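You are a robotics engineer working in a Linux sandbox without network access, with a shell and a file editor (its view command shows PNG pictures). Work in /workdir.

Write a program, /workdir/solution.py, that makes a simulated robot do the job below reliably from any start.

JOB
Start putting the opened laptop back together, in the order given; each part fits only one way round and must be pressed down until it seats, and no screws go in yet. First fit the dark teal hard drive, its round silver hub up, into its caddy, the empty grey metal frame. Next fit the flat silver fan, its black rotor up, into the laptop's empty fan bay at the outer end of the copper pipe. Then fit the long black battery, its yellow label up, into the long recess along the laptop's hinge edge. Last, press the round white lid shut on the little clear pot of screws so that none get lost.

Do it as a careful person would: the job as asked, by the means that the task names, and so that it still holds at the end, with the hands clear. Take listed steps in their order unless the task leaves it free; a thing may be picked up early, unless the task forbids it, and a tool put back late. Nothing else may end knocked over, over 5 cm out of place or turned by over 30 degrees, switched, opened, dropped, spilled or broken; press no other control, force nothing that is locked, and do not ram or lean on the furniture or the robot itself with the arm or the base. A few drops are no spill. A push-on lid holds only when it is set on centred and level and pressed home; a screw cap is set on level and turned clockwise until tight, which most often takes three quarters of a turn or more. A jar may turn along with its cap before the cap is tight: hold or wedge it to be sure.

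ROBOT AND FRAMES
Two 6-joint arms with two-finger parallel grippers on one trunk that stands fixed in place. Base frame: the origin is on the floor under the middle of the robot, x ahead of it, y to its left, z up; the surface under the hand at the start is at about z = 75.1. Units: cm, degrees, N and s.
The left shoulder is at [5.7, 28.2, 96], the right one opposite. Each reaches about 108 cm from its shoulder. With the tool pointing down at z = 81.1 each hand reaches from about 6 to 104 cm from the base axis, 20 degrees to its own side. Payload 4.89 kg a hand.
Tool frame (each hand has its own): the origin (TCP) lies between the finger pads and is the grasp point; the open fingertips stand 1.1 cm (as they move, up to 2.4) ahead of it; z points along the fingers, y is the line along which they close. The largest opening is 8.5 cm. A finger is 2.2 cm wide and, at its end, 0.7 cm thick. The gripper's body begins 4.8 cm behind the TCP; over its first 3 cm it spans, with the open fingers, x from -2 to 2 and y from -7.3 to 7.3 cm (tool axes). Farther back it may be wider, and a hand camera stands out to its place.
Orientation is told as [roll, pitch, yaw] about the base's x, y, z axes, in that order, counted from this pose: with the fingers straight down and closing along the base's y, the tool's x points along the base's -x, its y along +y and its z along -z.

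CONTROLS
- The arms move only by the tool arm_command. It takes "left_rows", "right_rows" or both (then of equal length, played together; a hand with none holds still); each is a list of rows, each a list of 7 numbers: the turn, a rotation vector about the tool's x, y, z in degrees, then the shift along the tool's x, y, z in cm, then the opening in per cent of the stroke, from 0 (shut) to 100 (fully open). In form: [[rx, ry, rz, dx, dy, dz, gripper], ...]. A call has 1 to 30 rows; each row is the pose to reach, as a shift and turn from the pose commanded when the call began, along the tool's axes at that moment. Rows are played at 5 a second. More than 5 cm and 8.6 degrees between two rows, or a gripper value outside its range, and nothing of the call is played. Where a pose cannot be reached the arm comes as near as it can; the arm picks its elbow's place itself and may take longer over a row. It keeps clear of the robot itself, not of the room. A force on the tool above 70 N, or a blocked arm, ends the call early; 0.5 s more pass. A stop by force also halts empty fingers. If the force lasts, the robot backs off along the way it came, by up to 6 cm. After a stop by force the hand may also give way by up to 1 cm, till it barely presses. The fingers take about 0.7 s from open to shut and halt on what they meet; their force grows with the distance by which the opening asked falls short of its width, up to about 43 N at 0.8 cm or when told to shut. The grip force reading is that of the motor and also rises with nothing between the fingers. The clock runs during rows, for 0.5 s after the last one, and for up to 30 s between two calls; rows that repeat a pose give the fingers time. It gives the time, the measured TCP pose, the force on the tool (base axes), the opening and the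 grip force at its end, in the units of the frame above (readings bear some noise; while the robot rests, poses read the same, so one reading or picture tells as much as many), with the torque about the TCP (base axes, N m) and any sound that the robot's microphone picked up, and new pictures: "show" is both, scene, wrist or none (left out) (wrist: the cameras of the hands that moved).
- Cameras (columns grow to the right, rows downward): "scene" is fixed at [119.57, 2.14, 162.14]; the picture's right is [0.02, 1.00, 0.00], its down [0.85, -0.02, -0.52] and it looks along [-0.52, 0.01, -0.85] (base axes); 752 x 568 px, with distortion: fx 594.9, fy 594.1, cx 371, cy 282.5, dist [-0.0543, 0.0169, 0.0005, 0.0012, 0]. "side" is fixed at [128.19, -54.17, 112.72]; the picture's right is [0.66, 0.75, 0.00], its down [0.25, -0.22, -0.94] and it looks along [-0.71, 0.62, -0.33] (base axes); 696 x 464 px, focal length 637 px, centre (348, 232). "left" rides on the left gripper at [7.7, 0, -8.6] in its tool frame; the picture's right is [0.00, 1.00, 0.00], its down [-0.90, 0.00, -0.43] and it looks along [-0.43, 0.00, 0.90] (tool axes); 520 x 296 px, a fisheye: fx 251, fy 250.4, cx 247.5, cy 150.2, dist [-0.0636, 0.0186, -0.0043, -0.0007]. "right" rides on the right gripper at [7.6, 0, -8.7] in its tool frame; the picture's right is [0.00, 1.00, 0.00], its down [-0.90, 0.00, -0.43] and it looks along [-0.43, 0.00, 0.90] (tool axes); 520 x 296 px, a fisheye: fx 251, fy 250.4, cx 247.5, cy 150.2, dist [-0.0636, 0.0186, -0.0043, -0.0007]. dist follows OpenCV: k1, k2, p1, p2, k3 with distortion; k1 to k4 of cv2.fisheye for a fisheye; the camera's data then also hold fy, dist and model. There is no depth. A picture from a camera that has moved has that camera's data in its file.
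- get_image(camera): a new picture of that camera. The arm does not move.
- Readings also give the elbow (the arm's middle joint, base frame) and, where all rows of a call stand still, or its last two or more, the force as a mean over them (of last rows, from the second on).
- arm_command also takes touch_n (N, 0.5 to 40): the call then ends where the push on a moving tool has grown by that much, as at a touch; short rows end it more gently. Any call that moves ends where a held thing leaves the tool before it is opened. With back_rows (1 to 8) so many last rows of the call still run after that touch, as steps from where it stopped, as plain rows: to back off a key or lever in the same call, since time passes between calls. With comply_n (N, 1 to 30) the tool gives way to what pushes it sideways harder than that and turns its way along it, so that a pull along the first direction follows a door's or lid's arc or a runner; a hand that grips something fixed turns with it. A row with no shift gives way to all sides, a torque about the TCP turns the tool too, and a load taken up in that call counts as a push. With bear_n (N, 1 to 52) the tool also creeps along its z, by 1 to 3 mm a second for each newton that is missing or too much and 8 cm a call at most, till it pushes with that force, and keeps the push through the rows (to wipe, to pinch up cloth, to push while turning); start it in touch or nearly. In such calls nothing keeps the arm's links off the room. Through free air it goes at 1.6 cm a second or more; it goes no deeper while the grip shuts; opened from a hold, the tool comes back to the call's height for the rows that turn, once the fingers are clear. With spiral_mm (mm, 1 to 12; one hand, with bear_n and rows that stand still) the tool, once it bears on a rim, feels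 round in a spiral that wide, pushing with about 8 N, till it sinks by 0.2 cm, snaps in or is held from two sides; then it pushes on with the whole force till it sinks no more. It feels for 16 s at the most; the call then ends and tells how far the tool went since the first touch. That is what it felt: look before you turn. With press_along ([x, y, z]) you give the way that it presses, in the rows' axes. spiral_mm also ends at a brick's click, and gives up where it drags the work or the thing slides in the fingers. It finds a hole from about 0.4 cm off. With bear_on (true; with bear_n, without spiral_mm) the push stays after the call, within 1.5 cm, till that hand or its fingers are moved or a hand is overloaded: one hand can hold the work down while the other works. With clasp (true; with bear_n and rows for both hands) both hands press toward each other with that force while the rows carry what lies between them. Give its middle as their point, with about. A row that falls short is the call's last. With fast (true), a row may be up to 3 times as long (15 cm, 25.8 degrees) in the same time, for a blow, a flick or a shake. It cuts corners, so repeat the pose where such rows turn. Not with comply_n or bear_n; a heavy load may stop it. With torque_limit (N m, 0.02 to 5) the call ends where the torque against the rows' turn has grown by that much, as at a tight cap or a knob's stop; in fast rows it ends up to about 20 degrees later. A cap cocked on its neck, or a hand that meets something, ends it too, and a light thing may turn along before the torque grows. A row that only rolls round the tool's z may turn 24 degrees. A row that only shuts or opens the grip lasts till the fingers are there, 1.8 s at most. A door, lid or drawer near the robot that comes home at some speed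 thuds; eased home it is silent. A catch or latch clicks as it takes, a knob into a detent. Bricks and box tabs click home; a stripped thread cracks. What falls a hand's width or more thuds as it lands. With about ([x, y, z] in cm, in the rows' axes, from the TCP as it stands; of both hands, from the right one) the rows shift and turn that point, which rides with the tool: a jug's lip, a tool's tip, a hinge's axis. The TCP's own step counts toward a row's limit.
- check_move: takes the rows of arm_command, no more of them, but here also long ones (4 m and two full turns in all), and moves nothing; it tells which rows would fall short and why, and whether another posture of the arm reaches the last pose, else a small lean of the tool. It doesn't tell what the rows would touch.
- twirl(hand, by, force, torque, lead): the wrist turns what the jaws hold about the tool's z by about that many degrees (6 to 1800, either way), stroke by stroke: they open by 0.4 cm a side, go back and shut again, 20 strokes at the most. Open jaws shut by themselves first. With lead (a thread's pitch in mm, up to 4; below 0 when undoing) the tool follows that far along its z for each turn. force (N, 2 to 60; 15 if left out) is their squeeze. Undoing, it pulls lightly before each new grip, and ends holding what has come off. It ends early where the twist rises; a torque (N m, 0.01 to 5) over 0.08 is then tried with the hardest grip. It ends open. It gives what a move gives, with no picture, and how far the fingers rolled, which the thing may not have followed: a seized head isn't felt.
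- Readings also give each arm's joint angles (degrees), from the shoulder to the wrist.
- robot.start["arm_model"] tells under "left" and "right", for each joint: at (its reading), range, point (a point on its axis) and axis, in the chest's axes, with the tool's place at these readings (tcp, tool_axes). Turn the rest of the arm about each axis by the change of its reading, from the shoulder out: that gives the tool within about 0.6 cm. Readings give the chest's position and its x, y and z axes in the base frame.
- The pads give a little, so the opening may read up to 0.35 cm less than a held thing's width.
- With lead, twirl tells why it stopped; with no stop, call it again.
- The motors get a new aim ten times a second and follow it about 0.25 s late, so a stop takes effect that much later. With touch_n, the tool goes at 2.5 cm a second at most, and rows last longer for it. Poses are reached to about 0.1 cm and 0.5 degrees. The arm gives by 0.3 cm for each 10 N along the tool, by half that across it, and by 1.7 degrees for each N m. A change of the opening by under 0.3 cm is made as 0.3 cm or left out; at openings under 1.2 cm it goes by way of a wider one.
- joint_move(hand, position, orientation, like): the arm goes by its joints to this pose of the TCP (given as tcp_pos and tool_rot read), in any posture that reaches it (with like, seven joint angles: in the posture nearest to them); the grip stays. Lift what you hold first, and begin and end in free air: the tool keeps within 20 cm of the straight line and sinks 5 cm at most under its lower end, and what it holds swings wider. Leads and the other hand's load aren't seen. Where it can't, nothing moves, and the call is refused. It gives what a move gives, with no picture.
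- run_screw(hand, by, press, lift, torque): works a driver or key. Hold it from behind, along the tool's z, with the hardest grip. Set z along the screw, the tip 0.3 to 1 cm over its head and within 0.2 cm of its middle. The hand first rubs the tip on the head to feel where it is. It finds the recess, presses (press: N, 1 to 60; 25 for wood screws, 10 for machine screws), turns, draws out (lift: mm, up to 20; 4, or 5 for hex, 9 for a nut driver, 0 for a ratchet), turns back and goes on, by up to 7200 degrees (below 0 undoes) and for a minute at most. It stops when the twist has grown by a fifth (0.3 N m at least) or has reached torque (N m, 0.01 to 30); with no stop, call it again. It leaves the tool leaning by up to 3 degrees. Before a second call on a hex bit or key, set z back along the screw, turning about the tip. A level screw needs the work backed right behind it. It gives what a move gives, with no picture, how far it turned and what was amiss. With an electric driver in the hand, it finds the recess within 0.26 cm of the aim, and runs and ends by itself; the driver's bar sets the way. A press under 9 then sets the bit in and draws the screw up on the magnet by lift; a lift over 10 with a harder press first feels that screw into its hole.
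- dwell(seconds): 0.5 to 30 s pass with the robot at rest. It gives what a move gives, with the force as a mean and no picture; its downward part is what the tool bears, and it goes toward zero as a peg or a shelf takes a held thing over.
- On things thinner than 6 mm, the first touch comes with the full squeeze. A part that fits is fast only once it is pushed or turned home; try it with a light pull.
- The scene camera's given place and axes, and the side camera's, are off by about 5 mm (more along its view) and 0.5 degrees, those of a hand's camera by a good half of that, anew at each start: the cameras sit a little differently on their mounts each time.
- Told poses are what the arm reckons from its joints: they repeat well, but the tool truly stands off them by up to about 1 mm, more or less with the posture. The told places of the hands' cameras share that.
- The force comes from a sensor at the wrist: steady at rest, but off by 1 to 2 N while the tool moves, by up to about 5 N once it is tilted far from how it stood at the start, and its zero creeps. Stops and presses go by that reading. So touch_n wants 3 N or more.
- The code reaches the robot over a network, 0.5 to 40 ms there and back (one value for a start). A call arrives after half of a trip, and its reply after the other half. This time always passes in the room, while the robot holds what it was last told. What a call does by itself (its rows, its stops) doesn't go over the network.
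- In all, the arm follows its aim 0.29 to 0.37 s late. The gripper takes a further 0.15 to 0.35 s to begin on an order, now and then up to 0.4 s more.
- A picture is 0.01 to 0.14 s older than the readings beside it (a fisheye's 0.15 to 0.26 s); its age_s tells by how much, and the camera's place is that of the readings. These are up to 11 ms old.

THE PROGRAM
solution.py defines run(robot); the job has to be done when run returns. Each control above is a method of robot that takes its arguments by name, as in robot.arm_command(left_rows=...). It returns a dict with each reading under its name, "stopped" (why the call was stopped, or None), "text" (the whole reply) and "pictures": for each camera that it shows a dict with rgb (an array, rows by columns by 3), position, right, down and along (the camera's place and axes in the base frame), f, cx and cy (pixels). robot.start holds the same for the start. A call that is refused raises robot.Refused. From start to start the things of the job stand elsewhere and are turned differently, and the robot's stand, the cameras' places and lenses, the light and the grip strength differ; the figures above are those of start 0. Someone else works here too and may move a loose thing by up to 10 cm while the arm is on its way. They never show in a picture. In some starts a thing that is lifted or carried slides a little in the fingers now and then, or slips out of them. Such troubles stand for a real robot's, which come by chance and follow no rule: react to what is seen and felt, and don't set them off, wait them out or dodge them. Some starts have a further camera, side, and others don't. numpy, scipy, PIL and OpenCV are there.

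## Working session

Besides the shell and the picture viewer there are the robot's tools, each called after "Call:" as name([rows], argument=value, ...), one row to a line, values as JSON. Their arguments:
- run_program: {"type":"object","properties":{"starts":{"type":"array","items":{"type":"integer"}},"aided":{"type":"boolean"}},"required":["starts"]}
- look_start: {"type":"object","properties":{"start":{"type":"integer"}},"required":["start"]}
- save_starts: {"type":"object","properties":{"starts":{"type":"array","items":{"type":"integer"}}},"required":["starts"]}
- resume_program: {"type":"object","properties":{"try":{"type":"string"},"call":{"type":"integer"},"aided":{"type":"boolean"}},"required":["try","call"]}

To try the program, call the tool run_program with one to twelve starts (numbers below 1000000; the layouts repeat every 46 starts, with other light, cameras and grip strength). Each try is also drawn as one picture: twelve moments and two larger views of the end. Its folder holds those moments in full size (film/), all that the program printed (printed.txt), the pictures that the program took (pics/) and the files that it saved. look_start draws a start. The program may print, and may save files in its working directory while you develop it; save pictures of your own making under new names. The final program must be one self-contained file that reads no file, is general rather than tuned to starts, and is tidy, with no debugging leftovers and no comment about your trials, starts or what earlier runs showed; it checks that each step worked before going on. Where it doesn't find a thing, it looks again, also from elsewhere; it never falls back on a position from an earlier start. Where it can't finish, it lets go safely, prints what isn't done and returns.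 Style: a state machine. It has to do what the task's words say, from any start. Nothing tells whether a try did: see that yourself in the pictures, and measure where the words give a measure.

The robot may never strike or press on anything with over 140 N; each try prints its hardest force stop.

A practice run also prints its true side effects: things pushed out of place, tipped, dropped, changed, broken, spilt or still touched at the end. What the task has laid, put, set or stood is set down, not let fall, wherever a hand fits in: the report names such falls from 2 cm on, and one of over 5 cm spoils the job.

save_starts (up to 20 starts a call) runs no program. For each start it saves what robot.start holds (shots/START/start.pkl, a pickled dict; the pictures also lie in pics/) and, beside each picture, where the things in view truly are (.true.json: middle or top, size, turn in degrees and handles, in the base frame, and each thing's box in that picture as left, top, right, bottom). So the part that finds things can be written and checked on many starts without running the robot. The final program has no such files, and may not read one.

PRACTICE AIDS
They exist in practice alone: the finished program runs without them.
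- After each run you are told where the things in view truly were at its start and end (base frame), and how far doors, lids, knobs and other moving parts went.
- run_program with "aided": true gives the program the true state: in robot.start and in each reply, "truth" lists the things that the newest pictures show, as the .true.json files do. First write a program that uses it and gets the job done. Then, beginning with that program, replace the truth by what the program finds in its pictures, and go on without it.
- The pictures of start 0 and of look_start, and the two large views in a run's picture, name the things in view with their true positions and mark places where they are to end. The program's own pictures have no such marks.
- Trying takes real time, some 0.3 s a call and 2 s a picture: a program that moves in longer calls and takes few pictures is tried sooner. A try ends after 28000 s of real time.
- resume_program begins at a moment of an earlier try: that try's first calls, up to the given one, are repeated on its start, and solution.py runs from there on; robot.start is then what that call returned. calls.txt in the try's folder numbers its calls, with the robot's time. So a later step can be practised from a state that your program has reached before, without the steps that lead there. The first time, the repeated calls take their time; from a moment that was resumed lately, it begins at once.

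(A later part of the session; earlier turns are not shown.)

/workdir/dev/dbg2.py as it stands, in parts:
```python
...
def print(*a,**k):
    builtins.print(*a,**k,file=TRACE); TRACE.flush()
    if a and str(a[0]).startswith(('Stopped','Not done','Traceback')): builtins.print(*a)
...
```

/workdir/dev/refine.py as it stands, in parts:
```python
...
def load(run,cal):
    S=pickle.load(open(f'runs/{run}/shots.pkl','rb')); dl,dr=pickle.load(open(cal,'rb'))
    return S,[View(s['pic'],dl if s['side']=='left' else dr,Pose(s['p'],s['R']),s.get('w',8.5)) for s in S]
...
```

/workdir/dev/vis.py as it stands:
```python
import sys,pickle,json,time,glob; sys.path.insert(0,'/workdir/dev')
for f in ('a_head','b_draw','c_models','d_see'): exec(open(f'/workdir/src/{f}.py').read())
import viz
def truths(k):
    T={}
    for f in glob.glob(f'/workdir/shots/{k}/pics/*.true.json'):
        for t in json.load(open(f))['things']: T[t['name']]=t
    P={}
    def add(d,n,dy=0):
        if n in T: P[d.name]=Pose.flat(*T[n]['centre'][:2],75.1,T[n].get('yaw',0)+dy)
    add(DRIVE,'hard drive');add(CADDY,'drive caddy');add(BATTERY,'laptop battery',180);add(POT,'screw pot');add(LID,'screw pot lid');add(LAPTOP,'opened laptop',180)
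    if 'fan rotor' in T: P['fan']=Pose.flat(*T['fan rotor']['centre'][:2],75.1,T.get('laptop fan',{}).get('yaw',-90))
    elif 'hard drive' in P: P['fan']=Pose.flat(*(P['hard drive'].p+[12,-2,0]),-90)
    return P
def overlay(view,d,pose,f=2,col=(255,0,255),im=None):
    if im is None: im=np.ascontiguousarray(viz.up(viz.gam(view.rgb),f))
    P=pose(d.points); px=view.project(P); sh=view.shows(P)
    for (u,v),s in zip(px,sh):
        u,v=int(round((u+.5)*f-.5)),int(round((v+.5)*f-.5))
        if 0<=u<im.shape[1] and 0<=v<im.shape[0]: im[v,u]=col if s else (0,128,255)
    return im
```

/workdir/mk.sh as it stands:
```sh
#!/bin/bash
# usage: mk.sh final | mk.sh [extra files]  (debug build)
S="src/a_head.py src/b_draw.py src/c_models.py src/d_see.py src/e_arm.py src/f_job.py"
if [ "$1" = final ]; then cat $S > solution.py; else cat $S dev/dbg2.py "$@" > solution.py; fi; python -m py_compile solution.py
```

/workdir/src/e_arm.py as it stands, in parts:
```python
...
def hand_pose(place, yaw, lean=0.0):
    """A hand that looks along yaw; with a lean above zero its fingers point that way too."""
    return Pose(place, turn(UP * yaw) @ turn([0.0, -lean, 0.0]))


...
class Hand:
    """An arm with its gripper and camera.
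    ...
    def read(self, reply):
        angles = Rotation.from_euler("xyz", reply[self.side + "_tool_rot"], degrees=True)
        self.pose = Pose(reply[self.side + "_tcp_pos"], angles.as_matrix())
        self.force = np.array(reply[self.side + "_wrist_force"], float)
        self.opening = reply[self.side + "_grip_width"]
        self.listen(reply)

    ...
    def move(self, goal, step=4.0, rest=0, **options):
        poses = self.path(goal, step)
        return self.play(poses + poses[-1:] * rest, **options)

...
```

Call:
run_program(starts=[57,63,58,73])

```text
start 57: the program ran to its end; ended at 343 s after 237 calls; force stops 0; side effects: none; picture: runs/019_start57/film.png
truly, at the start (base frame, cm): drive caddy middle [91.0, 3.7, 75.4], turned -103.0 degrees; opened laptop middle [44.6, 13.3, 76.5], turned -89.0 degrees; screw pot middle [55.3, -9.0, 76.1], turned -90.0 degrees; screw pot lid middle [52.0, -18.0, 75.4], turned -90.0 degrees; toothbrush middle [49.9, -8.3, 75.8], turned 23.0 degrees; 4 GB memory module middle [50.9, 21.2, 76.6], turned -89.0 degrees; solid state drive middle [70.5, -33.0, 75.4], turned -98.0 degrees; copper heat sink middle [42.3, 24.5, 76.6], turned -89.0 degrees; laptop battery middle [63.6, 11.4, 75.5], turned -90.0 degrees; laptop screen lid middle [44.7, 13.3, 75.3], turned to -0.0 degrees (shut 0.0, open 130.0); wireless card middle [41.8, 18.1, 76.7], turned -89.0 degrees; hard drive middle [74.0, 18.0, 75.4], turned 0.0 degrees; steel parts dish middle [85.0, 33.0, 76.6], turned -90.0 degrees; 8 GB memory module middle [77.0, -40.0, 75.2], turned -78.0 degrees
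truly, at the end (base frame, cm): drive caddy middle [88.9, 4.0, 75.4], turned -103.0 degrees; opened laptop middle [44.6, 13.3, 76.5], turned -89.0 degrees; screw pot middle [55.3, -9.0, 76.1], turned -90.0 degrees; copper heat sink middle [42.3, 24.5, 76.6], turned -89.0 degrees; laptop fan middle [39.2, 24.3, 76.5], turned -89.0 degrees; fan rotor middle [38.6, 24.5, 76.5], turned to 0.2 degrees (shut 0.0, open 360.0); 4 GB memory module middle [50.8, 21.2, 76.6], turned -89.0 degrees; wireless card middle [41.8, 18.1, 76.7], turned -89.0 degrees; solid state drive middle [70.5, -33.0, 75.4], turned -98.0 degrees; laptop charger cord middle [69.3, -72.2, 77.6]; 8 GB memory module middle [77.0, -40.0, 75.2], turned -78.0 degrees; laptop screen lid middle [44.7, 13.3, 75.3], turned to -0.0 degrees (shut 0.0, open 130.0); laptop battery middle [33.9, 12.5, 76.6], turned -89.0 degrees
truly, parts that move: laptop screen lid turns from 0 (shut) to 130 (open) degrees: -0 at the start, -0 to -0 on the way, -0 at the end; fan rotor turns from 0 (shut) to 360 (open) degrees: 0 at the start, 0 to 0.2 on the way, 0.2 at the end
hard drive f SLIDE f p c l g f P f fan f p c l g f P f battery f p c l g f lid f p c l g f

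start 63: the program ran to its end; ended at 720 s after 438 calls; force stops 2, the hardest at 124 N; side effects: none; picture: runs/019_start63/film.png
truly, at the start (base frame, cm): drive caddy middle [94.0, -6.7, 75.4], turned 57.0 degrees; opened laptop middle [54.6, 13.3, 76.5], turned -89.0 degrees; screw pot middle [65.3, -9.0, 76.1], turned -90.0 degrees; screw pot lid middle [62.0, -18.0, 75.4], turned -90.0 degrees; toothbrush middle [59.9, -8.3, 75.8], turned 23.0 degrees; 4 GB memory module middle [60.9, 21.2, 76.6], turned -89.0 degrees; copper heat sink middle [52.3, 24.5, 76.6], turned -89.0 degrees; wireless card middle [51.8, 18.1, 76.7], turned -89.0 degrees; laptop screen lid middle [54.7, 13.3, 75.3], turned to -0.0 degrees (shut 0.0, open 130.0); laptop battery middle [73.6, 11.4, 75.5], turned -90.0 degrees; hard drive middle [84.0, 18.0, 75.4], turned 0.0 degrees; solid state drive middle [80.5, -33.0, 75.4], turned -98.0 degrees; caddy screw middle [93.0, 33.0, 76.3], turned -90.0 degrees; caddy screw middle [95.0, 31.0, 76.3], turned -90.0 degrees; steel parts dish middle [95.0, 33.0, 76.6], turned -90.0 degrees; caddy screw middle [95.0, 35.0, 76.3], turned -90.0 degrees
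truly, at the end (base frame, cm): drive caddy middle [93.6, -6.3, 75.4], turned 57.0 degrees; opened laptop middle [54.8, 13.4, 76.5], turned -88.0 degrees; screw pot middle [65.3, -9.0, 76.1], turned -90.0 degrees; copper heat sink middle [52.4, 24.5, 76.6], turned -88.0 degrees; laptop fan middle [49.3, 24.3, 76.5], turned -88.0 degrees; fan rotor middle [48.7, 24.5, 76.5], turned to 0.0 degrees (shut 0.0, open 360.0); wireless card middle [52.0, 18.1, 76.7], turned -88.0 degrees; 4 GB memory module middle [61.0, 21.4, 76.6], turned -88.0 degrees; screw pot lid middle [62.0, -18.0, 75.4], turned -90.0 degrees
truly, parts that move: laptop screen lid turns from 0 (shut) to 130 (open) degrees: -0 at the start, -0 to -0 on the way, -0 at the end; fan rotor turns from 0 (shut) to 360 (open) degrees: 0 at the start, 0 to 0.1 on the way, 0 at the end; erase button slides from 0 (shut) to 2 (open) mm: -0 at the start, -0 to -0 on the way, -0 at the end; test button slides from 0 (shut) to 2 (open) mm: -0 at the start, -0 to -0 on the way, -0 at the end
Stopped: the battery cannot be brought into reach
Not done: fit the battery into its recess
Not done: press the lid shut on the pot of screws
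hard drive f p ASIDE SLIP f p c l g f P f fan f SLIDE f p c SLIP f p c l g f battery f p c SLIP f p SLIP f p f SLIDE

start 58: the program ran to its end; ended at 359 s after 237 calls; force stops 0; side effects: none; picture: runs/019_start58/film.png
truly, at the start (base frame, cm): drive caddy middle [78.7, 7.7, 75.4], turned 168.0 degrees; opened laptop middle [49.6, 13.3, 76.5], turned -89.0 degrees; screw pot middle [60.3, -9.0, 76.1], turned -90.0 degrees; screw pot lid middle [57.0, -18.0, 75.4], turned -90.0 degrees; toothbrush middle [54.9, -8.3, 75.8], turned 23.0 degrees; solid state drive middle [75.5, -33.0, 75.4], turned -98.0 degrees; 4 GB memory module middle [55.9, 21.2, 76.6], turned -89.0 degrees; steel parts dish middle [90.0, 33.0, 76.6], turned -90.0 degrees; hard drive middle [79.0, 18.0, 75.4], turned 0.0 degrees; copper heat sink middle [47.3, 24.5, 76.6], turned -89.0 degrees; laptop battery middle [68.6, 11.4, 75.5], turned -90.0 degrees; wireless card middle [46.8, 18.1, 76.7], turned -89.0 degrees; 8 GB memory module middle [82.0, -40.0, 75.2], turned -78.0 degrees; fan rotor middle [91.0, 16.0, 75.4], turned to 0.0 degrees (shut 0.0, open 360.0); laptop screen lid middle [49.7, 13.3, 75.3], turned to -0.0 degrees (shut 0.0, open 130.0); laptop fan middle [91.6, 15.8, 75.4], turned -90.0 degrees
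truly, at the end (base frame, cm): drive caddy middle [78.7, 8.2, 75.4], turned 168.0 degrees; opened laptop middle [49.6, 13.3, 76.5], turned -89.0 degrees; screw pot middle [60.4, -9.0, 76.1], turned -90.0 degrees; copper heat sink middle [47.3, 24.5, 76.6], turned -89.0 degrees; laptop fan middle [44.2, 24.3, 76.5], turned -89.0 degrees; fan rotor middle [43.6, 24.5, 76.5], turned to 0.1 degrees (shut 0.0, open 360.0); 4 GB memory module middle [55.9, 21.2, 76.6], turned -89.0 degrees; wireless card middle [46.8, 18.1, 76.7], turned -89.0 degrees; laptop battery middle [39.0, 12.5, 76.6], turned -89.0 degrees; laptop screen lid middle [49.7, 13.3, 75.3], turned to -0.0 degrees (shut 0.0, open 130.0); solid state drive middle [75.5, -33.0, 75.4], turned -98.0 degrees
truly, parts that move: fan rotor turns from 0 (shut) to 360 (open) degrees: 0 at the start, 0 to 0.1 on the way, 0.1 at the end; laptop screen lid turns from 0 (shut) to 130 (open) degrees: -0 at the start, -0 to -0 on the way, -0 at the end
hard drive f p ASIDE g f p c l g f P f fan f p c l g f battery f p c l g f lid f p c l g f

start 73: the program ran to its end; ended at 370 s after 257 calls; force stops 0; side effects: none; picture: runs/019_start73/film.png
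truly, at the start (base frame, cm): drive caddy middle [89.0, 0.4, 75.4], turned 159.0 degrees; opened laptop middle [49.6, 13.3, 76.5], turned -89.0 degrees; screw pot middle [60.3, -9.0, 76.1], turned -90.0 degrees; caddy screw middle [88.0, 33.0, 76.3], turned -90.0 degrees; fan screw middle [88.5, 31.5, 76.3], turned -90.0 degrees; hard drive middle [79.0, 18.0, 75.4], turned 0.0 degrees; caddy screw middle [90.0, 31.0, 76.3], turned -90.0 degrees; steel parts dish middle [90.0, 33.0, 76.6], turned -90.0 degrees; 4 GB memory module middle [55.9, 21.2, 76.6], turned -89.0 degrees; screw pot lid middle [57.0, -18.0, 75.4], turned -90.0 degrees; solid state drive middle [75.5, -33.0, 75.4], turned -98.0 degrees; laptop battery middle [68.6, 11.4, 75.5], turned -90.0 degrees; copper heat sink middle [47.3, 24.5, 76.6], turned -89.0 degrees; fan rotor middle [91.0, 16.0, 75.4], turned to 0.0 degrees (shut 0.0, open 360.0); toothbrush middle [54.9, -8.3, 75.8], turned 23.0 degrees; laptop fan middle [91.6, 15.8, 75.4], turned -90.0 degrees
truly, at the end (base frame, cm): drive caddy middle [89.2, 0.9, 75.4], turned 159.0 degrees; opened laptop middle [49.6, 13.3, 76.5], turned -89.0 degrees; screw pot middle [60.3, -8.9, 76.1], turned -89.0 degrees; copper heat sink middle [47.3, 24.4, 76.6], turned -89.0 degrees; laptop fan middle [44.2, 24.3, 76.5], turned -88.0 degrees; fan rotor middle [43.6, 24.4, 76.5], turned to 0.1 degrees (shut 0.0, open 360.0); 4 GB memory module middle [55.9, 21.2, 76.6], turned -89.0 degrees; wireless card middle [46.8, 18.0, 76.7], turned -89.0 degrees; laptop battery middle [39.0, 12.4, 76.6], turned -89.0 degrees; solid state drive middle [75.5, -33.0, 75.4], turned -98.0 degrees; laptop screen lid middle [49.7, 13.3, 75.3], turned to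 -0.0 degrees (shut 0.0, open 130.0)
truly, parts that move: fan rotor turns from 0 (shut) to 360 (open) degrees: 0 at the start, 0 to 0.1 on the way, 0.1 at the end; laptop screen lid turns from 0 (shut) to 130 (open) degrees: -0 at the start, -0 to -0 on the way, -0 at the end
hard drive f p ASIDE g f p c l g f P f fan f p c l g f P f battery f p c l g f lid f p c l g f
```

```bash
cd /workdir; awk '/FIND fan/{f=1} f' runs/019_start63/trace.txt | cut -c1-190; for s in 57 58 73 63; do echo == $s; awk '/LOWER hard/{f=1} /FIND fan/{exit} f' runs/019_start$s/trace.txt | grep -E "feel|JUDGE|push|heard|LET_GO"| cut -c1-150; done
```

```text
t177 c112 FIND fan [right] 
     v24 REC fan (96.00 15.97 75.10 | -89.95 t0.0) fit 1.00 shown 1.00 [1.0, 1.0, 1.0, 1.0, 0.19, 0.15, 1.0, 1.0, 0.2]
     v25 laptop (54.66 13.39 75.10 | 91.41 t0.0) fit 0.94 shown 1.35 moved 0.07 [-0.08  0.3  -0.27  0.05 -0.04 -0.15]
t206 c127 JUDGE fan [left] miss (9.68 47.18 -1.05 | -1.36 t0.0) snapped False
t206 c127 PLAN fan [left] 
t206 c127 SLIDE fan [left] 
     v28 fan (96.02 16.00 75.10 | -89.78 t0.0) fit 0.99 shown 0.86 moved 0.03 
     feel True off goal (0.05 -0.01 0.53 | -0.24 t0.0) tip 0.74 F [0.2 1.3 0.2] w 4.41
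t223 c134 FIND fan [left] 
     v29 REC fan (92.69 16.53 75.10 | -89.73 t0.0) fit 1.00 shown 1.00 [1.0, 1.0, 1.0, 1.0, 0.06, 0.07, 0.99, 1.0]
     v30 laptop (54.63 13.35 75.10 | 90.90 t0.0) fit 0.94 shown 1.37 moved 0.04 [-0.04  0.26 -0.26 -0.04 -0.26  0.27]
t241 c147 JUDGE fan [left] miss (8.66 43.89 -1.05 | -0.63 t0.0) snapped False
t241 c147 PLAN fan [left] 
t241 c147 PICK fan [left] left 0 0 spare 0.6 15.3 aside None
     v33 fan (92.68 16.53 75.10 | -90.22 t0.0) fit 0.99 shown 1.00 moved 0.01 
     feel True off goal (-0.04 0.03 0.40 | 0.12 t0.2) tip 0.02 F [0.  0.5 0.4] w 8.19
     v34 fan (92.70 16.52 75.10 | -90.41 t0.0) fit 0.99 shown 0.94 moved 0.02 
     v35 HELD (0.84 -0.54 -1.77 | -0.45 t0.1) [0.87, 0.96, 0.96, 0.97]
t263 c160 CARRY fan [left] held (0.84 -0.54 -1.77 | -0.45 t0.1) w 7.24
     v36 HELD (0.83 -0.55 -1.78 | -0.46 t0.1) [0.89, 0.91, 0.91, 0.91]
      >> t265 STOP stopped in row 7 (left hand): the held thing left the tool; the commanded pose is now the measured o
t266 c163 LET_GO fan [left] held (0.83 -0.55 -1.78 | -0.46 t0.1) w 6.26 miss (7.30 27.38 1.87 | -1.45 t0.3)
t269 c165 FIND fan [left] 
     v37 REC fan (84.00 16.92 75.10 | -90.89 t0.0) fit 0.99 shown 1.00 [0.26, 0.99, 0.99, 0.99, 0.99]
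     v38 REC fan (84.01 16.96 75.10 | -91.01 t0.0) fit 0.99 shown 1.00 [0.99, 0.99, 0.99, 0.99, 0.07, 0.06, 0.99, 0.99, 0.07]
     v39 laptop (54.66 13.38 75.10 | 91.34 t0.0) fit 0.93 shown 1.36 moved 0.04 [-0.09  0.27 -0.27 -0.   -0.04 -0.12]
t292 c181 JUDGE fan [left] miss (8.34 35.21 -1.05 | -2.35 t0.0) snapped False
t292 c181 PLAN fan [left] 
t292 c181 PICK fan [left] left 0 0 spare 9.1 15.2 aside None
     v42 fan (84.06 16.99 75.10 | -90.79 t0.0) fit 0.97 shown 1.00 moved 0.06 
     feel True off goal (-0.00 0.03 0.40 | -0.11 t0.3) tip 0.02 F [0.5 0.4 0.4] w 8.19
     v43 fan (84.05 16.96 75.10 | -90.64 t0.0) fit 0.99 shown 0.94 moved 0.04 
     v44 HELD (0.80 -0.57 -1.64 | -0.30 t0.1) [0.9, 0.93, 0.93, 0.93]
t313 c194 CARRY fan [left] held (0.80 -0.57 -1.64 | -0.30 t0.1) w 7.24
     v45 HELD (0.81 -0.53 -1.64 | -0.36 t0.1) [0.91, 0.93, 0.93, 0.93]
     v46 HELD (0.79 -0.56 -1.64 | -0.67 t0.1) [0.86, 0.88, 0.88, 0.88]
     v46 laptop (54.66 13.39 75.10 | 91.41 t0.0) fit 0.93 shown 0.40 moved 0.01 
t319 c199 LOWER fan [left] held (0.79 -0.56 -1.64 | -0.67 t0.1) w 7.24
     v47 HELD (0.79 -0.52 -1.65 | -0.46 t0.1) [0.9, 0.9, 0.9, 0.91]
     v47 laptop (54.70 13.37 75.10 | 91.40 t0.0) fit 0.88 shown 0.31 moved 0.04 
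     feel True off goal (-0.03 -0.03 0.39 | -0.06 t0.0) tip 1.21 F [ 0.7  1.  -0.9] w 7.24
      >> t331 heard: snap
     push [2, 8, 3] sank 0.02 True
t333 c211 LET_GO fan [left] held (0.79 -0.52 -1.65 | -0.46 t0.1) w 7.24 miss (0.01 0.10 0.02 | 0.04 t0.1)
      >> t336 heard: pop
      >> t337 heard: snap
t337 c213 FIND fan [left] 
     v48 REC fan (48.70 24.42 76.13 | -88.51 t0.4) fit 0.98 shown 1.00 [0.97, 0.96, 0.36, 0.33, 0.98, 0.3]
     v48 laptop (54.69 13.38 75.10 | 91.46 t0.0) fit 0.92 shown 0.57 moved 0.01 
t343 c217 JUDGE fan [left] miss (0.05 0.08 -0.02 | 0.03 t0.4) snapped True
Done: fit the fan into its bay
t343 c217 FIND battery [left] 
     v49 REC battery (73.69 11.41 75.10 | 90.24 t0.0) fit 1.00 shown 1.00 [1.0, 1.0, 1.0, 1.0, 0.27, 0.23, 1.0, 1.0, 0.33]
     v50 laptop (54.63 13.35 75.10 | 91.36 t0.0) fit 0.90 shown 1.37 moved 0.06 [-0.07  0.26 -0.26 -0.01 -0.12 -0.1 ]
t363 c230 JUDGE battery [left] miss (-1.76 -29.66 -1.12 | -1.12 t0.0) snapped False
t363 c230 PLAN battery [left] 
t363 c230 PICK battery [left] left 180 0 spare 17.1 17.3 aside None
     v53 battery (73.74 11.45 75.10 | 90.19 t0.0) fit 1.00 shown 0.88 moved 0.06 
     feel True off goal (0.02 -0.01 0.40 | -0.09 t0.3) tip 0.04 F [0.  0.8 0.7] w 4.38
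     v54 battery (73.74 11.43 75.10 | 90.21 t0.0) fit 1.00 shown 0.73 moved 0.02 
     v55 HELD (0.04 0.07 -2.47 | -179.81 t0.1) [1.0, 1.0, 0.89, 0.88]
t384 c243 CARRY battery [left] held (0.04 0.07 -2.47 | -179.81 t0.1) w 3.29
     v56 HELD (0.01 0.04 -2.48 | -179.76 t0.1) [1.0, 1.0, 0.9, 0.88]
      >> t388 heard: pop STOP stopped in row 6 (left hand): the held thing left the tool; the commanded pose is now the measured o
      >> t389 heard: thud, thud
t389 c247 LET_GO battery [left] held (0.01 0.04 -2.48 | -179.76 t0.1) w 2.27 miss (-4.83 -0.08 1.90 | -0.02 t0.5)
t392 c249 FIND battery [left] 
     v57 REC battery None [0.18, 0.16, 0.19, 0.05]
     v59 REC battery (16.37 -0.78 76.60 | 90.13 t0.1) fit 0.47 shown 0.88 [0.02, 0.02, 0.45, 0.46, 0.09, 0.08, 0.47, 0.06]
     v60 REC battery (16.39 -7.29 76.58 | 90.16 t0.2) fit 0.44 shown 1.00 [0.42, 0.43, 0.43, 0.13, 0.13, 0.42, 0.44]
     v61 REC battery (16.33 -7.79 76.60 | 90.10 t0.1) fit 0.43 shown 0.93 [0.43, 0.11, 0.11, 0.43, 0.43, 0.19, 0.43]
     v62 laptop (54.64 13.35 75.10 | 90.99 t0.0) fit 0.90 shown 1.35 moved 0.01 [-0.04  0.27 -0.27 -0.03 -0.25  0.22]
t434 c275 JUDGE battery [left] miss (-19.85 28.02 0.38 | -0.89 t0.1) snapped False
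t434 c275 PLAN battery [left] 
t434 c275 PICK battery [left] left 180 0 spare 20.1 17.3 aside None
     v65 battery (15.92 -7.79 76.60 | 89.72 t0.1) fit 0.43 shown 1.00 moved 0.41 
     feel False off goal (0.04 0.41 3.94 | 0.48 t0.0) tip 5.09 F [ 0.5  0.3 -0.2] w 4.41
     v66 battery (15.90 -7.79 76.60 | 89.71 t0.1) fit 0.43 shown 1.00 moved 0.01 
t451 c287 LET_GO battery [left] held None w 2.31
t454 c289 FIND battery [left] 
     v67 REC battery None [0.4, 0.07, 0.07, 0.15, 0.16, 0.39, 0.06]
     v69 REC battery (16.10 -3.77 75.10 | 89.83 t0.0) fit 0.43 shown 1.00 [0.0, 0.0, 0.02, 0.01, 0.42, 0.43, 0.03, 0.42]
     v70 REC battery None [0.37, 0.37, 0.37, 0.37, 0.38, 0.38, 0.37, 0.39]
     v71 REC battery (17.55 -16.44 76.59 | 89.83 t0.1) fit 0.45 shown 1.00 [0.19, 0.19, 0.45, 0.45, 0.45]
     v72 REC battery (16.01 -22.10 75.10 | 89.78 t0.0) fit 0.43 shown 1.00 [0.13, 0.13, 0.14, 0.41, 0.43, 0.12, 0.43]
     v73 REC battery (16.10 -22.18 76.60 | 89.78 t0.1) fit 0.43 shown 1.00 [0.43, 0.43, 0.14, 0.17, 0.42, 0.43, 0.2, 0.43]
     v74 laptop (54.64 13.36 75.10 | 91.21 t0.0) fit 0.92 shown 1.35 moved 0.01 [-0.08  0.28 -0.27 -0.02 -0.14  0.03]
t505 c321 JUDGE battery [left] miss (-34.09 28.64 0.38 | -1.44 t0.1) snapped False
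t505 c321 PLAN battery [left] 
t505 c321 PICK battery [left] left 0 0 spare 3.0 14.5 aside None
     v77 battery (16.47 -22.18 76.60 | 89.97 t0.1) fit 0.00 shown 0.70 moved 0.37 
t510 c324 FIND battery [left] 
     v78 REC battery None [0.21, 0.05]
     v80 REC battery None [0.07, 0.06]
     v81 REC battery None [0.07, 0.08]
      >> t535 STOP stopped in row 4 (left hand): the force on the tool passed its limit at 124 N (the readings are from
      >> t536 STOP stopped in row 3 (left hand): the force on the tool passed its limit at 97 N (the readings are from 
     v82 REC battery None [0.0, 0.0]
     v84 REC battery None [0.14, 0.14, 0.21, 0.21]
     v85 REC battery None [0.13, 0.14, 0.15, 0.21, 0.17]
     v86 REC battery None [0.1, 0.09]
     v88 REC battery None [0.17, 0.16, 0.15, 0.16]
     v89 REC battery None [0.17, 0.16, 0.02, 0.02, 0.02]
     v90 REC battery None [0.06, 0.09]
     v93 REC battery None [0.15, 0.13, 0.15, 0.16, 0.31, 0.29, 0.19]
     v94 REC battery None [0.13, 0.15, 0.13, 0.13, 0.19, 0.2, 0.17, 0.29]
     v96 REC battery None [0.08, 0.05]
     v97 REC battery None [0.0, 0.0, 0.04, 0.08, 0.04, 0.04, 0.02, 0.06]
     v98 REC battery None [0.02, 0.04]
     v100 REC battery None [0.14, 0.12, 0.12, 0.12, 0.13, 0.12, 0.18, 0.22]
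     v101 REC battery None [0.17, 0.17, 0.15, 0.23, 0.14, 0.18, 0.2, 0.24]
     v102 REC battery None [0.13, 0.13]
     v104 REC battery None [0.18, 0.18]
     v105 REC battery None [0.36, 0.37]
     v106 REC battery (16.99 35.22 75.10 | 90.09 t0.0) fit 0.46 shown 0.94 [0.02, 0.02, 0.44, 0.46, 0.45]
     v107 REC battery (16.99 35.22 75.10 | 90.09 t0.0) fit 0.46 shown 0.94 [0.46, 0.46]
     v108 laptop (54.88 13.46 75.10 | 91.72 t0.0) fit 0.90 shown 1.53 moved 0.26 [ 0.08  0.01 -0.52 -0.27  0.04  0.29]
t712 c435 JUDGE battery [right] miss (23.52 26.58 -1.12 | -1.63 t0.0) snapped False
t712 c435 PLAN battery [right] 
t712 c435 SLIDE battery [right] 
Stopped: the battery cannot be brought into reach
Not done: fit the battery into its recess
Not done: press the lid shut on the pot of screws
END t720
== 57
     feel True off goal (0.08 0.01 0.62 | -0.01 t0.2) tip 0.98 F [ 0.2 -0.3  1.6] w 6.96
     feel True off goal (0.07 -0.04 0.60 | -0.31 t0.2) tip 0.71 F [0.5 0.  1. ] w 6.96
t103 c65 LET_GO hard drive [left] held (-0.01 0.01 -2.16 | 0.04 t7.4) w 6.96 miss (0.19 -0.06 0.25 | -0.29 t0.2)
t112 c71 JUDGE hard drive [left] miss (0.02 0.01 -0.06 | 0.11 t0.0) snapped False
      >> t120 heard: snap
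     feel True off goal (0.13 0.01 0.64 | 0.05 t0.4) tip 0.77 F [ 0.  -0.6  0.8] w 3.55
     push [4, 4] sank 0.01 True
t127 c82 JUDGE hard drive [left] miss (-0.01 0.06 -0.06 | 0.09 t0.0) snapped True
== 58
     feel True off goal (0.00 -0.11 0.80 | 0.14 t0.1) tip 1.03 F [0.8 0.8 1.1] w 7.0
     feel True off goal (0.05 0.01 0.77 | -0.05 t0.0) tip 0.75 F [ 0.5 -0.6  1.5] w 7.0
t132 c79 LET_GO hard drive [left] held (-0.05 0.01 -1.88 | 179.85 t0.1) w 7.0 miss (0.15 -0.03 0.42 | -0.05 t0.0)
t139 c85 JUDGE hard drive [left] miss (-0.09 0.00 -0.06 | 0.05 t0.0) snapped False
      >> t147 heard: snap
     feel True off goal (-0.03 0.03 0.71 | -0.03 t0.2) tip 0.81 F [ 0.8 -0.4  1.6] w 3.52
     push [5, 5] sank 0.01 True
t155 c96 JUDGE hard drive [left] miss (-0.01 0.04 -0.06 | -0.05 t0.0) snapped True
== 73
     feel True off goal (0.15 -0.03 0.67 | -0.31 t0.2) tip 0.97 F [-0.9 -0.5  0.9] w 6.96
     feel True off goal (0.09 0.04 0.71 | 0.02 t0.0) tip 0.76 F [-0.5  0.7  0.4] w 6.96
t136 c86 LET_GO hard drive [left] held (-0.01 -0.00 -2.16 | 179.97 t10.3) w 6.96 miss (0.24 -0.06 0.36 | 0.02 t0.0)
t143 c92 JUDGE hard drive [left] miss (0.21 0.00 0.18 | 0.04 t2.3) snapped False
     feel True off goal (0.03 0.03 0.70 | 0.11 t0.1) tip 1.03 F [-0.4 -0.1  1.1] w 3.49
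      >> t153 heard: snap
     push [4, 4] sank 0.01 True
t161 c105 JUDGE hard drive [left] miss (-0.07 -0.01 -0.06 | 0.09 t0.0) snapped True
== 63
     feel True off goal (0.20 -0.08 0.73 | 0.07 t0.4) tip 0.98 F [-0.8 -1.   0.7] w 6.96
     feel True off goal (0.17 -0.04 0.74 | -0.13 t0.3) tip 0.73 F [-0.4 -0.9  1. ] w 6.96
t152 c95 LET_GO hard drive [right] held (-0.17 -0.05 -2.16 | 0.21 t15.3) w 6.96 miss (0.18 -0.02 0.40 | -0.08 t0.3)
t160 c101 JUDGE hard drive [right] miss (0.00 -0.05 -0.06 | 0.03 t0.0) snapped False
      >> t168 heard: snap
     feel True off goal (0.24 0.01 0.68 | 0.04 t0.1) tip 0.82 F [-1.4 -0.7  0.5] w 3.53
     push [3, 4] sank 0.01 True
t177 c112 JUDGE hard drive [right] miss (0.06 -0.05 -0.06 | 0.05 t0.0) snapped True
```

View /workdir/runs/019_start63/film.png

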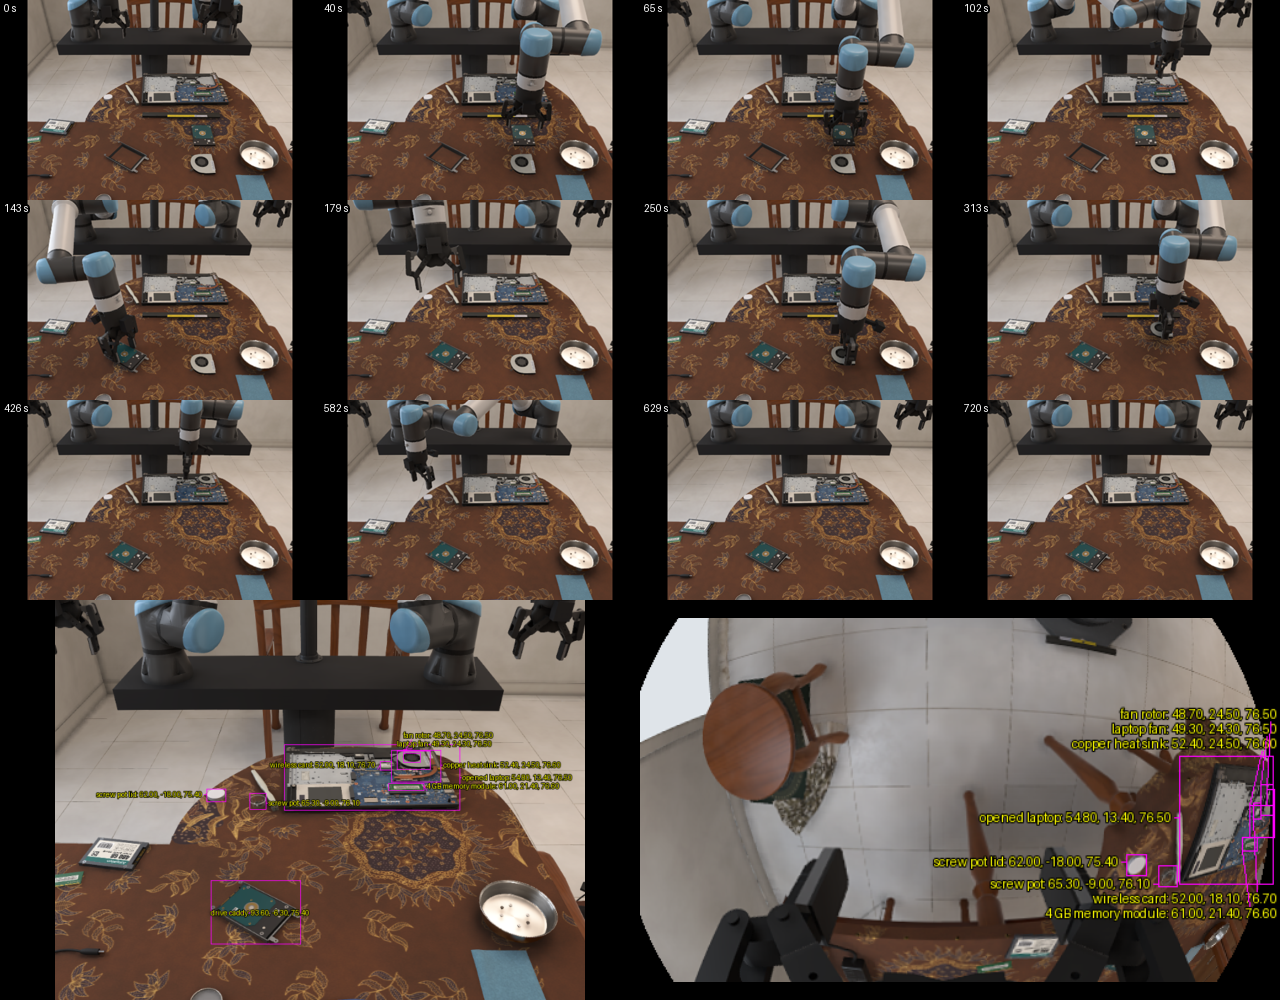

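```bash
cd /workdir && sed -n 325,345p runs/019_start63/calls.txt | cut -c1-220; python - <<'EOF'
import pickle,numpy as np
L=pickle.load(open('runs/019_start63/log.pkl','rb'))
for i in range(76,86):
    e=L[i]; print(i,e['time'],None if e['pose'] is None else np.round(e['pose'][0],1),e.get('miss',[0,0])[1])
EOF
python dev/show.py 019_start63 57,58,81,82 1 raw
```

```text
325 511.6 s arm_command
326 512.5 s arm_command
327 512.5 s get_image
328 514.8 s arm_command
329 519.0 s arm_command
330 520.4 s arm_command
331 520.4 s get_image
332 525.7 s arm_command
333 527.7 s arm_command
334 527.8 s get_image
335 530.7 s arm_command
336 532.1 s arm_command
337 532.1 s get_image
338 534.7 s arm_command
339 535.8 s arm_command
340 535.8 s get_image
341 537.9 s arm_command
342 541.0 s arm_command
343 542.5 s arm_command
344 542.5 s get_image
345 546.0 s arm_command
76 505.1 [52.7 15.8 83.4] 0
77 510.0 [ 22.  -16.1  83.4] 0
78 512.5 [ 22.  -16.1  83.4] [ 16.09634403 -22.1807437   76.59909648]
79 520.4 None 0
80 527.7 [24.1  8.6 70.5] [21.6  10.65 75.1 ]
81 532.1 [30.6 -8.5 70.6] [28.6  -6.15 75.1 ]
82 535.8 [37.8 -5.8 71.4] [66.75  7.85 75.1 ]
83 542.5 [77.8 16.  95.3] 0
84 548.6 [76.  29.4 81.3] [72.35 29.55 75.1 ]
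85 552.9 [89.9 22.7 81. ] [86.35 23.25 75.1 ]
```

View /workdir/tmp/a.png

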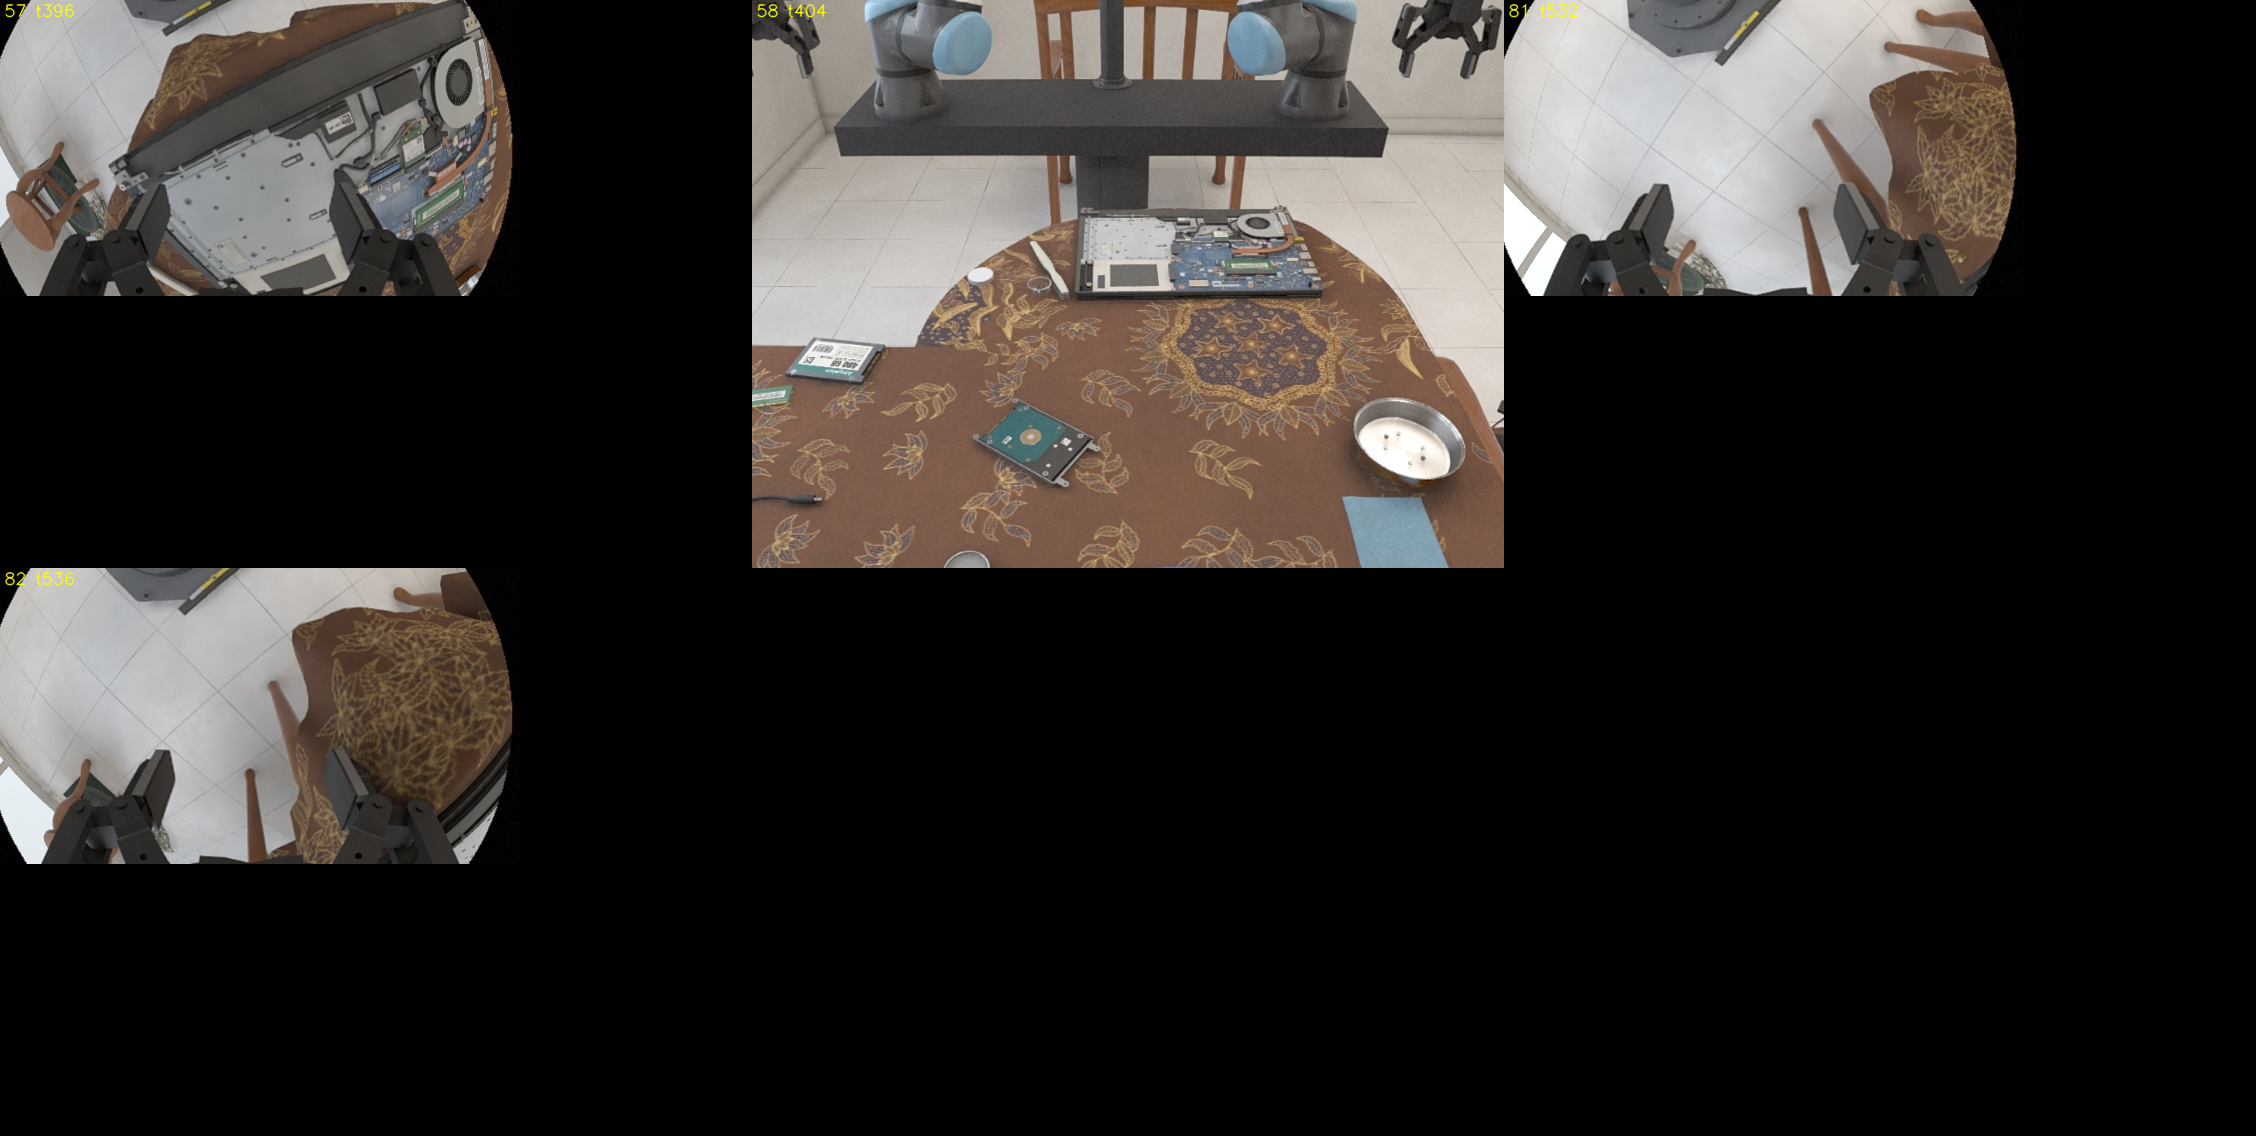

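```bash
cd /workdir && cat > dev/x4.py <<'EOF'

def run(robot):
    import builtins
    H=Hand(robot,'left')
    def show(tag,r): builtins.print(tag,'| stopped',r['stopped'],'|',r['text'][:420].replace('\n',' / '),'| keys',[k for k in r if not k.startswith(('left','right'))])
    H.move(hand_pose([92,30,95],0),rest=2)
    for k in range(4):
        r=robot.arm_command(left_rows=[[0,0,0,-1.0*i,0,0,100] for i in (1,2,3)]); show('out',r); builtins.print(r['left_tcp_pos'])
    r=robot.arm_command(left_rows=[[0,0,0,3.0*i,0,0,100] for i in (1,2,3,3,3)]); builtins.print(r['left_tcp_pos'])
    H.read(r); H.aim=H.pose
    for st in (4,3):
      for g in ([60,30,95],[60,0,90],[80,30,90]):
        H.move(hand_pose(g,0),step=st); builtins.print(st,np.round(H.pose.p-H.aim.p,2))
EOF
./mk.sh dev/x4.py
```

```text
(no output)
```

Call:
run_program(starts=[63])

```text
start 63: the program ran to its end; ended at 23 s after 12 calls; force stops 0; side effects: none; picture: runs/020_start63/film.png
truly, at the start (base frame, cm): drive caddy middle [94.0, -6.7, 75.4], turned 57.0 degrees; opened laptop middle [54.6, 13.3, 76.5], turned -89.0 degrees; screw pot middle [65.3, -9.0, 76.1], turned -90.0 degrees; screw pot lid middle [62.0, -18.0, 75.4], turned -90.0 degrees; toothbrush middle [59.9, -8.3, 75.8], turned 23.0 degrees; 4 GB memory module middle [60.9, 21.2, 76.6], turned -89.0 degrees; copper heat sink middle [52.3, 24.5, 76.6], turned -89.0 degrees; wireless card middle [51.8, 18.1, 76.7], turned -89.0 degrees; laptop screen lid middle [54.7, 13.3, 75.3], turned to -0.0 degrees (shut 0.0, open 130.0); laptop battery middle [73.6, 11.4, 75.5], turned -90.0 degrees; hard drive middle [84.0, 18.0, 75.4], turned 0.0 degrees; solid state drive middle [80.5, -33.0, 75.4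], turned -98.0 degrees; caddy screw middle [93.0, 33.0, 76.3], turned -90.0 degrees; caddy screw middle [95.0, 31.0, 76.3], turned -90.0 degrees; steel parts dish middle [95.0, 33.0, 76.6], turned -90.0 degrees; caddy screw middle [95.0, 35.0, 76.3], turned -90.0 degrees
truly, at the end (base frame, cm): drive caddy middle [94.0, -6.7, 75.4], turned 57.0 degrees; opened laptop middle [54.6, 13.3, 76.5], turned -89.0 degrees; screw pot middle [65.3, -9.0, 76.1], turned -90.0 degrees; caddy screw middle [93.0, 33.0, 76.3], turned -90.0 degrees; hard drive middle [84.0, 18.0, 75.4], turned 0.0 degrees; caddy screw middle [95.0, 31.0, 76.3], turned -90.0 degrees; steel parts dish middle [95.0, 33.0, 76.6], turned -90.0 degrees; caddy screw middle [95.0, 35.0, 76.3], turned -90.0 degrees; fan screw middle [96.5, 34.5, 76.3], turned -90.0 degrees; caddy screw middle [97.0, 33.0, 76.3], turned -90.0 degrees; laptop battery middle [73.6, 11.4, 75.5], turned -90.0 degrees; 4 GB memory module middle [60.9, 21.2, 76.6], turned -89.0 degrees; screw pot lid middle [62.0, -18.0, 75.4], turned -90.0 degrees; fan rotor middle [96.0, 16.0, 75.4], turned to 0.0 degrees (shut 0.0, open 360.0); toothbrush middle [59.9, -8.3, 75.8], turned 23.0 degrees; laptop fan middle [96.6, 15.8, 75.4], turned -90.0 degrees
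truly, parts that move: laptop screen lid turns from 0 (shut) to 130 (open) degrees: -0 at the start, -0 to -0 on the way, -0 at the end; fan rotor turns from 0 (shut) to 360 (open) degrees: 0 at the start, 0 to 0 on the way, 0 at the end
out | stopped None | time: 4.1 / left_tcp_pos: [94.65, 30.0, 95.05] / left_tool_rot: [0.0, -0.2, 0.0] / left_wrist_force: [0.0, 0.3, -0.8] / left_moment: [-0.04, 0.01, -0.01] / left_grip_width: 8.5 / left_grasp_force: 0.1 / left_joint angles: [-0.9, 72.9, 0.0, 1.3, 74.4, 90.0, -1.0] / left_elbow: [46.59, 42.0, 108.51] / left hand out of reach, approached as far as the arm can: row 3 (row 3: joint 3 at its end (1 is at the shoulder); short by 0.4 cm and 0. | keys ['stopped', 'text', 'time', 'chest position', 'chest axes', 'pictures']
[94.65, 30.0, 95.05]
out | stopped None | time: 4.9 / left_tcp_pos: [94.76, 30.0, 94.91] / left_tool_rot: [-0.1, -0.4, 0.0] / left_wrist_force: [0.3, 0.2, -0.5] / left_moment: [-0.03, 0.03, 0.01] / left_grip_width: 8.5 / left_grasp_force: 0.0 / left_joint angles: [-0.9, 73.1, 0.0, 1.1, 74.6, 89.9, -1.0] / left_elbow: [46.69, 42.01, 108.4] / left hand out of reach, approached as far as the arm can: row 1 (row 1: joint 3 at its end (1 is at the shoulder); short by 0.9 cm and 0. | keys ['stopped', 'text', 'time', 'chest position', 'chest axes', 'pictures']
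[94.76, 30.0, 94.91]
out | stopped None | time: 5.7 / left_tcp_pos: [94.85, 30.01, 94.94] / left_tool_rot: [-0.1, -0.6, 0.0] / left_wrist_force: [-0.2, 0.1, -0.4] / left_moment: [-0.02, -0.03, 0.0] / left_grip_width: 8.5 / left_grasp_force: 0.0 / left_joint angles: [-0.9, 73.1, 0.0, 1.1, 74.8, 89.9, -1.0] / left_elbow: [46.69, 42.01, 108.4] / left hand out of reach, approached as far as the arm can: row 1 (row 1: joint 3 at its end (1 is at the shoulder); short by 0.9 cm and  | keys ['stopped', 'text', 'time', 'chest position', 'chest axes', 'pictures']
[94.85, 30.01, 94.94]
out | stopped None | time: 6.5 / left_tcp_pos: [94.99, 30.02, 94.93] / left_tool_rot: [-0.1, -0.9, 0.0] / left_wrist_force: [-0.3, 0.5, -0.3] / left_moment: [-0.07, -0.04, -0.02] / left_grip_width: 8.5 / left_grasp_force: 0.2 / left_joint angles: [-0.9, 73.1, 0.0, 1.1, 75.1, 89.9, -1.0] / left_elbow: [46.7, 42.0, 108.3] / left hand out of reach, approached as far as the arm can: row 1 (row 1: joint 3 at its end (1 is at the shoulder); short by 0.9 cm and  | keys ['stopped', 'text', 'time', 'chest position', 'chest axes', 'pictures']
[94.99, 30.02, 94.93]
[85.94, 30.05, 94.77]
4 [ 0.    0.01 -0.04]
4 [ 0.01  0.   -0.06]
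4 [ 0.08  0.02 -0.04]
3 [ 0.03  0.05 -0.07]
3 [ 0.05 -0.04 -0.11]
3 [0.07 0.04 0.  ]
```

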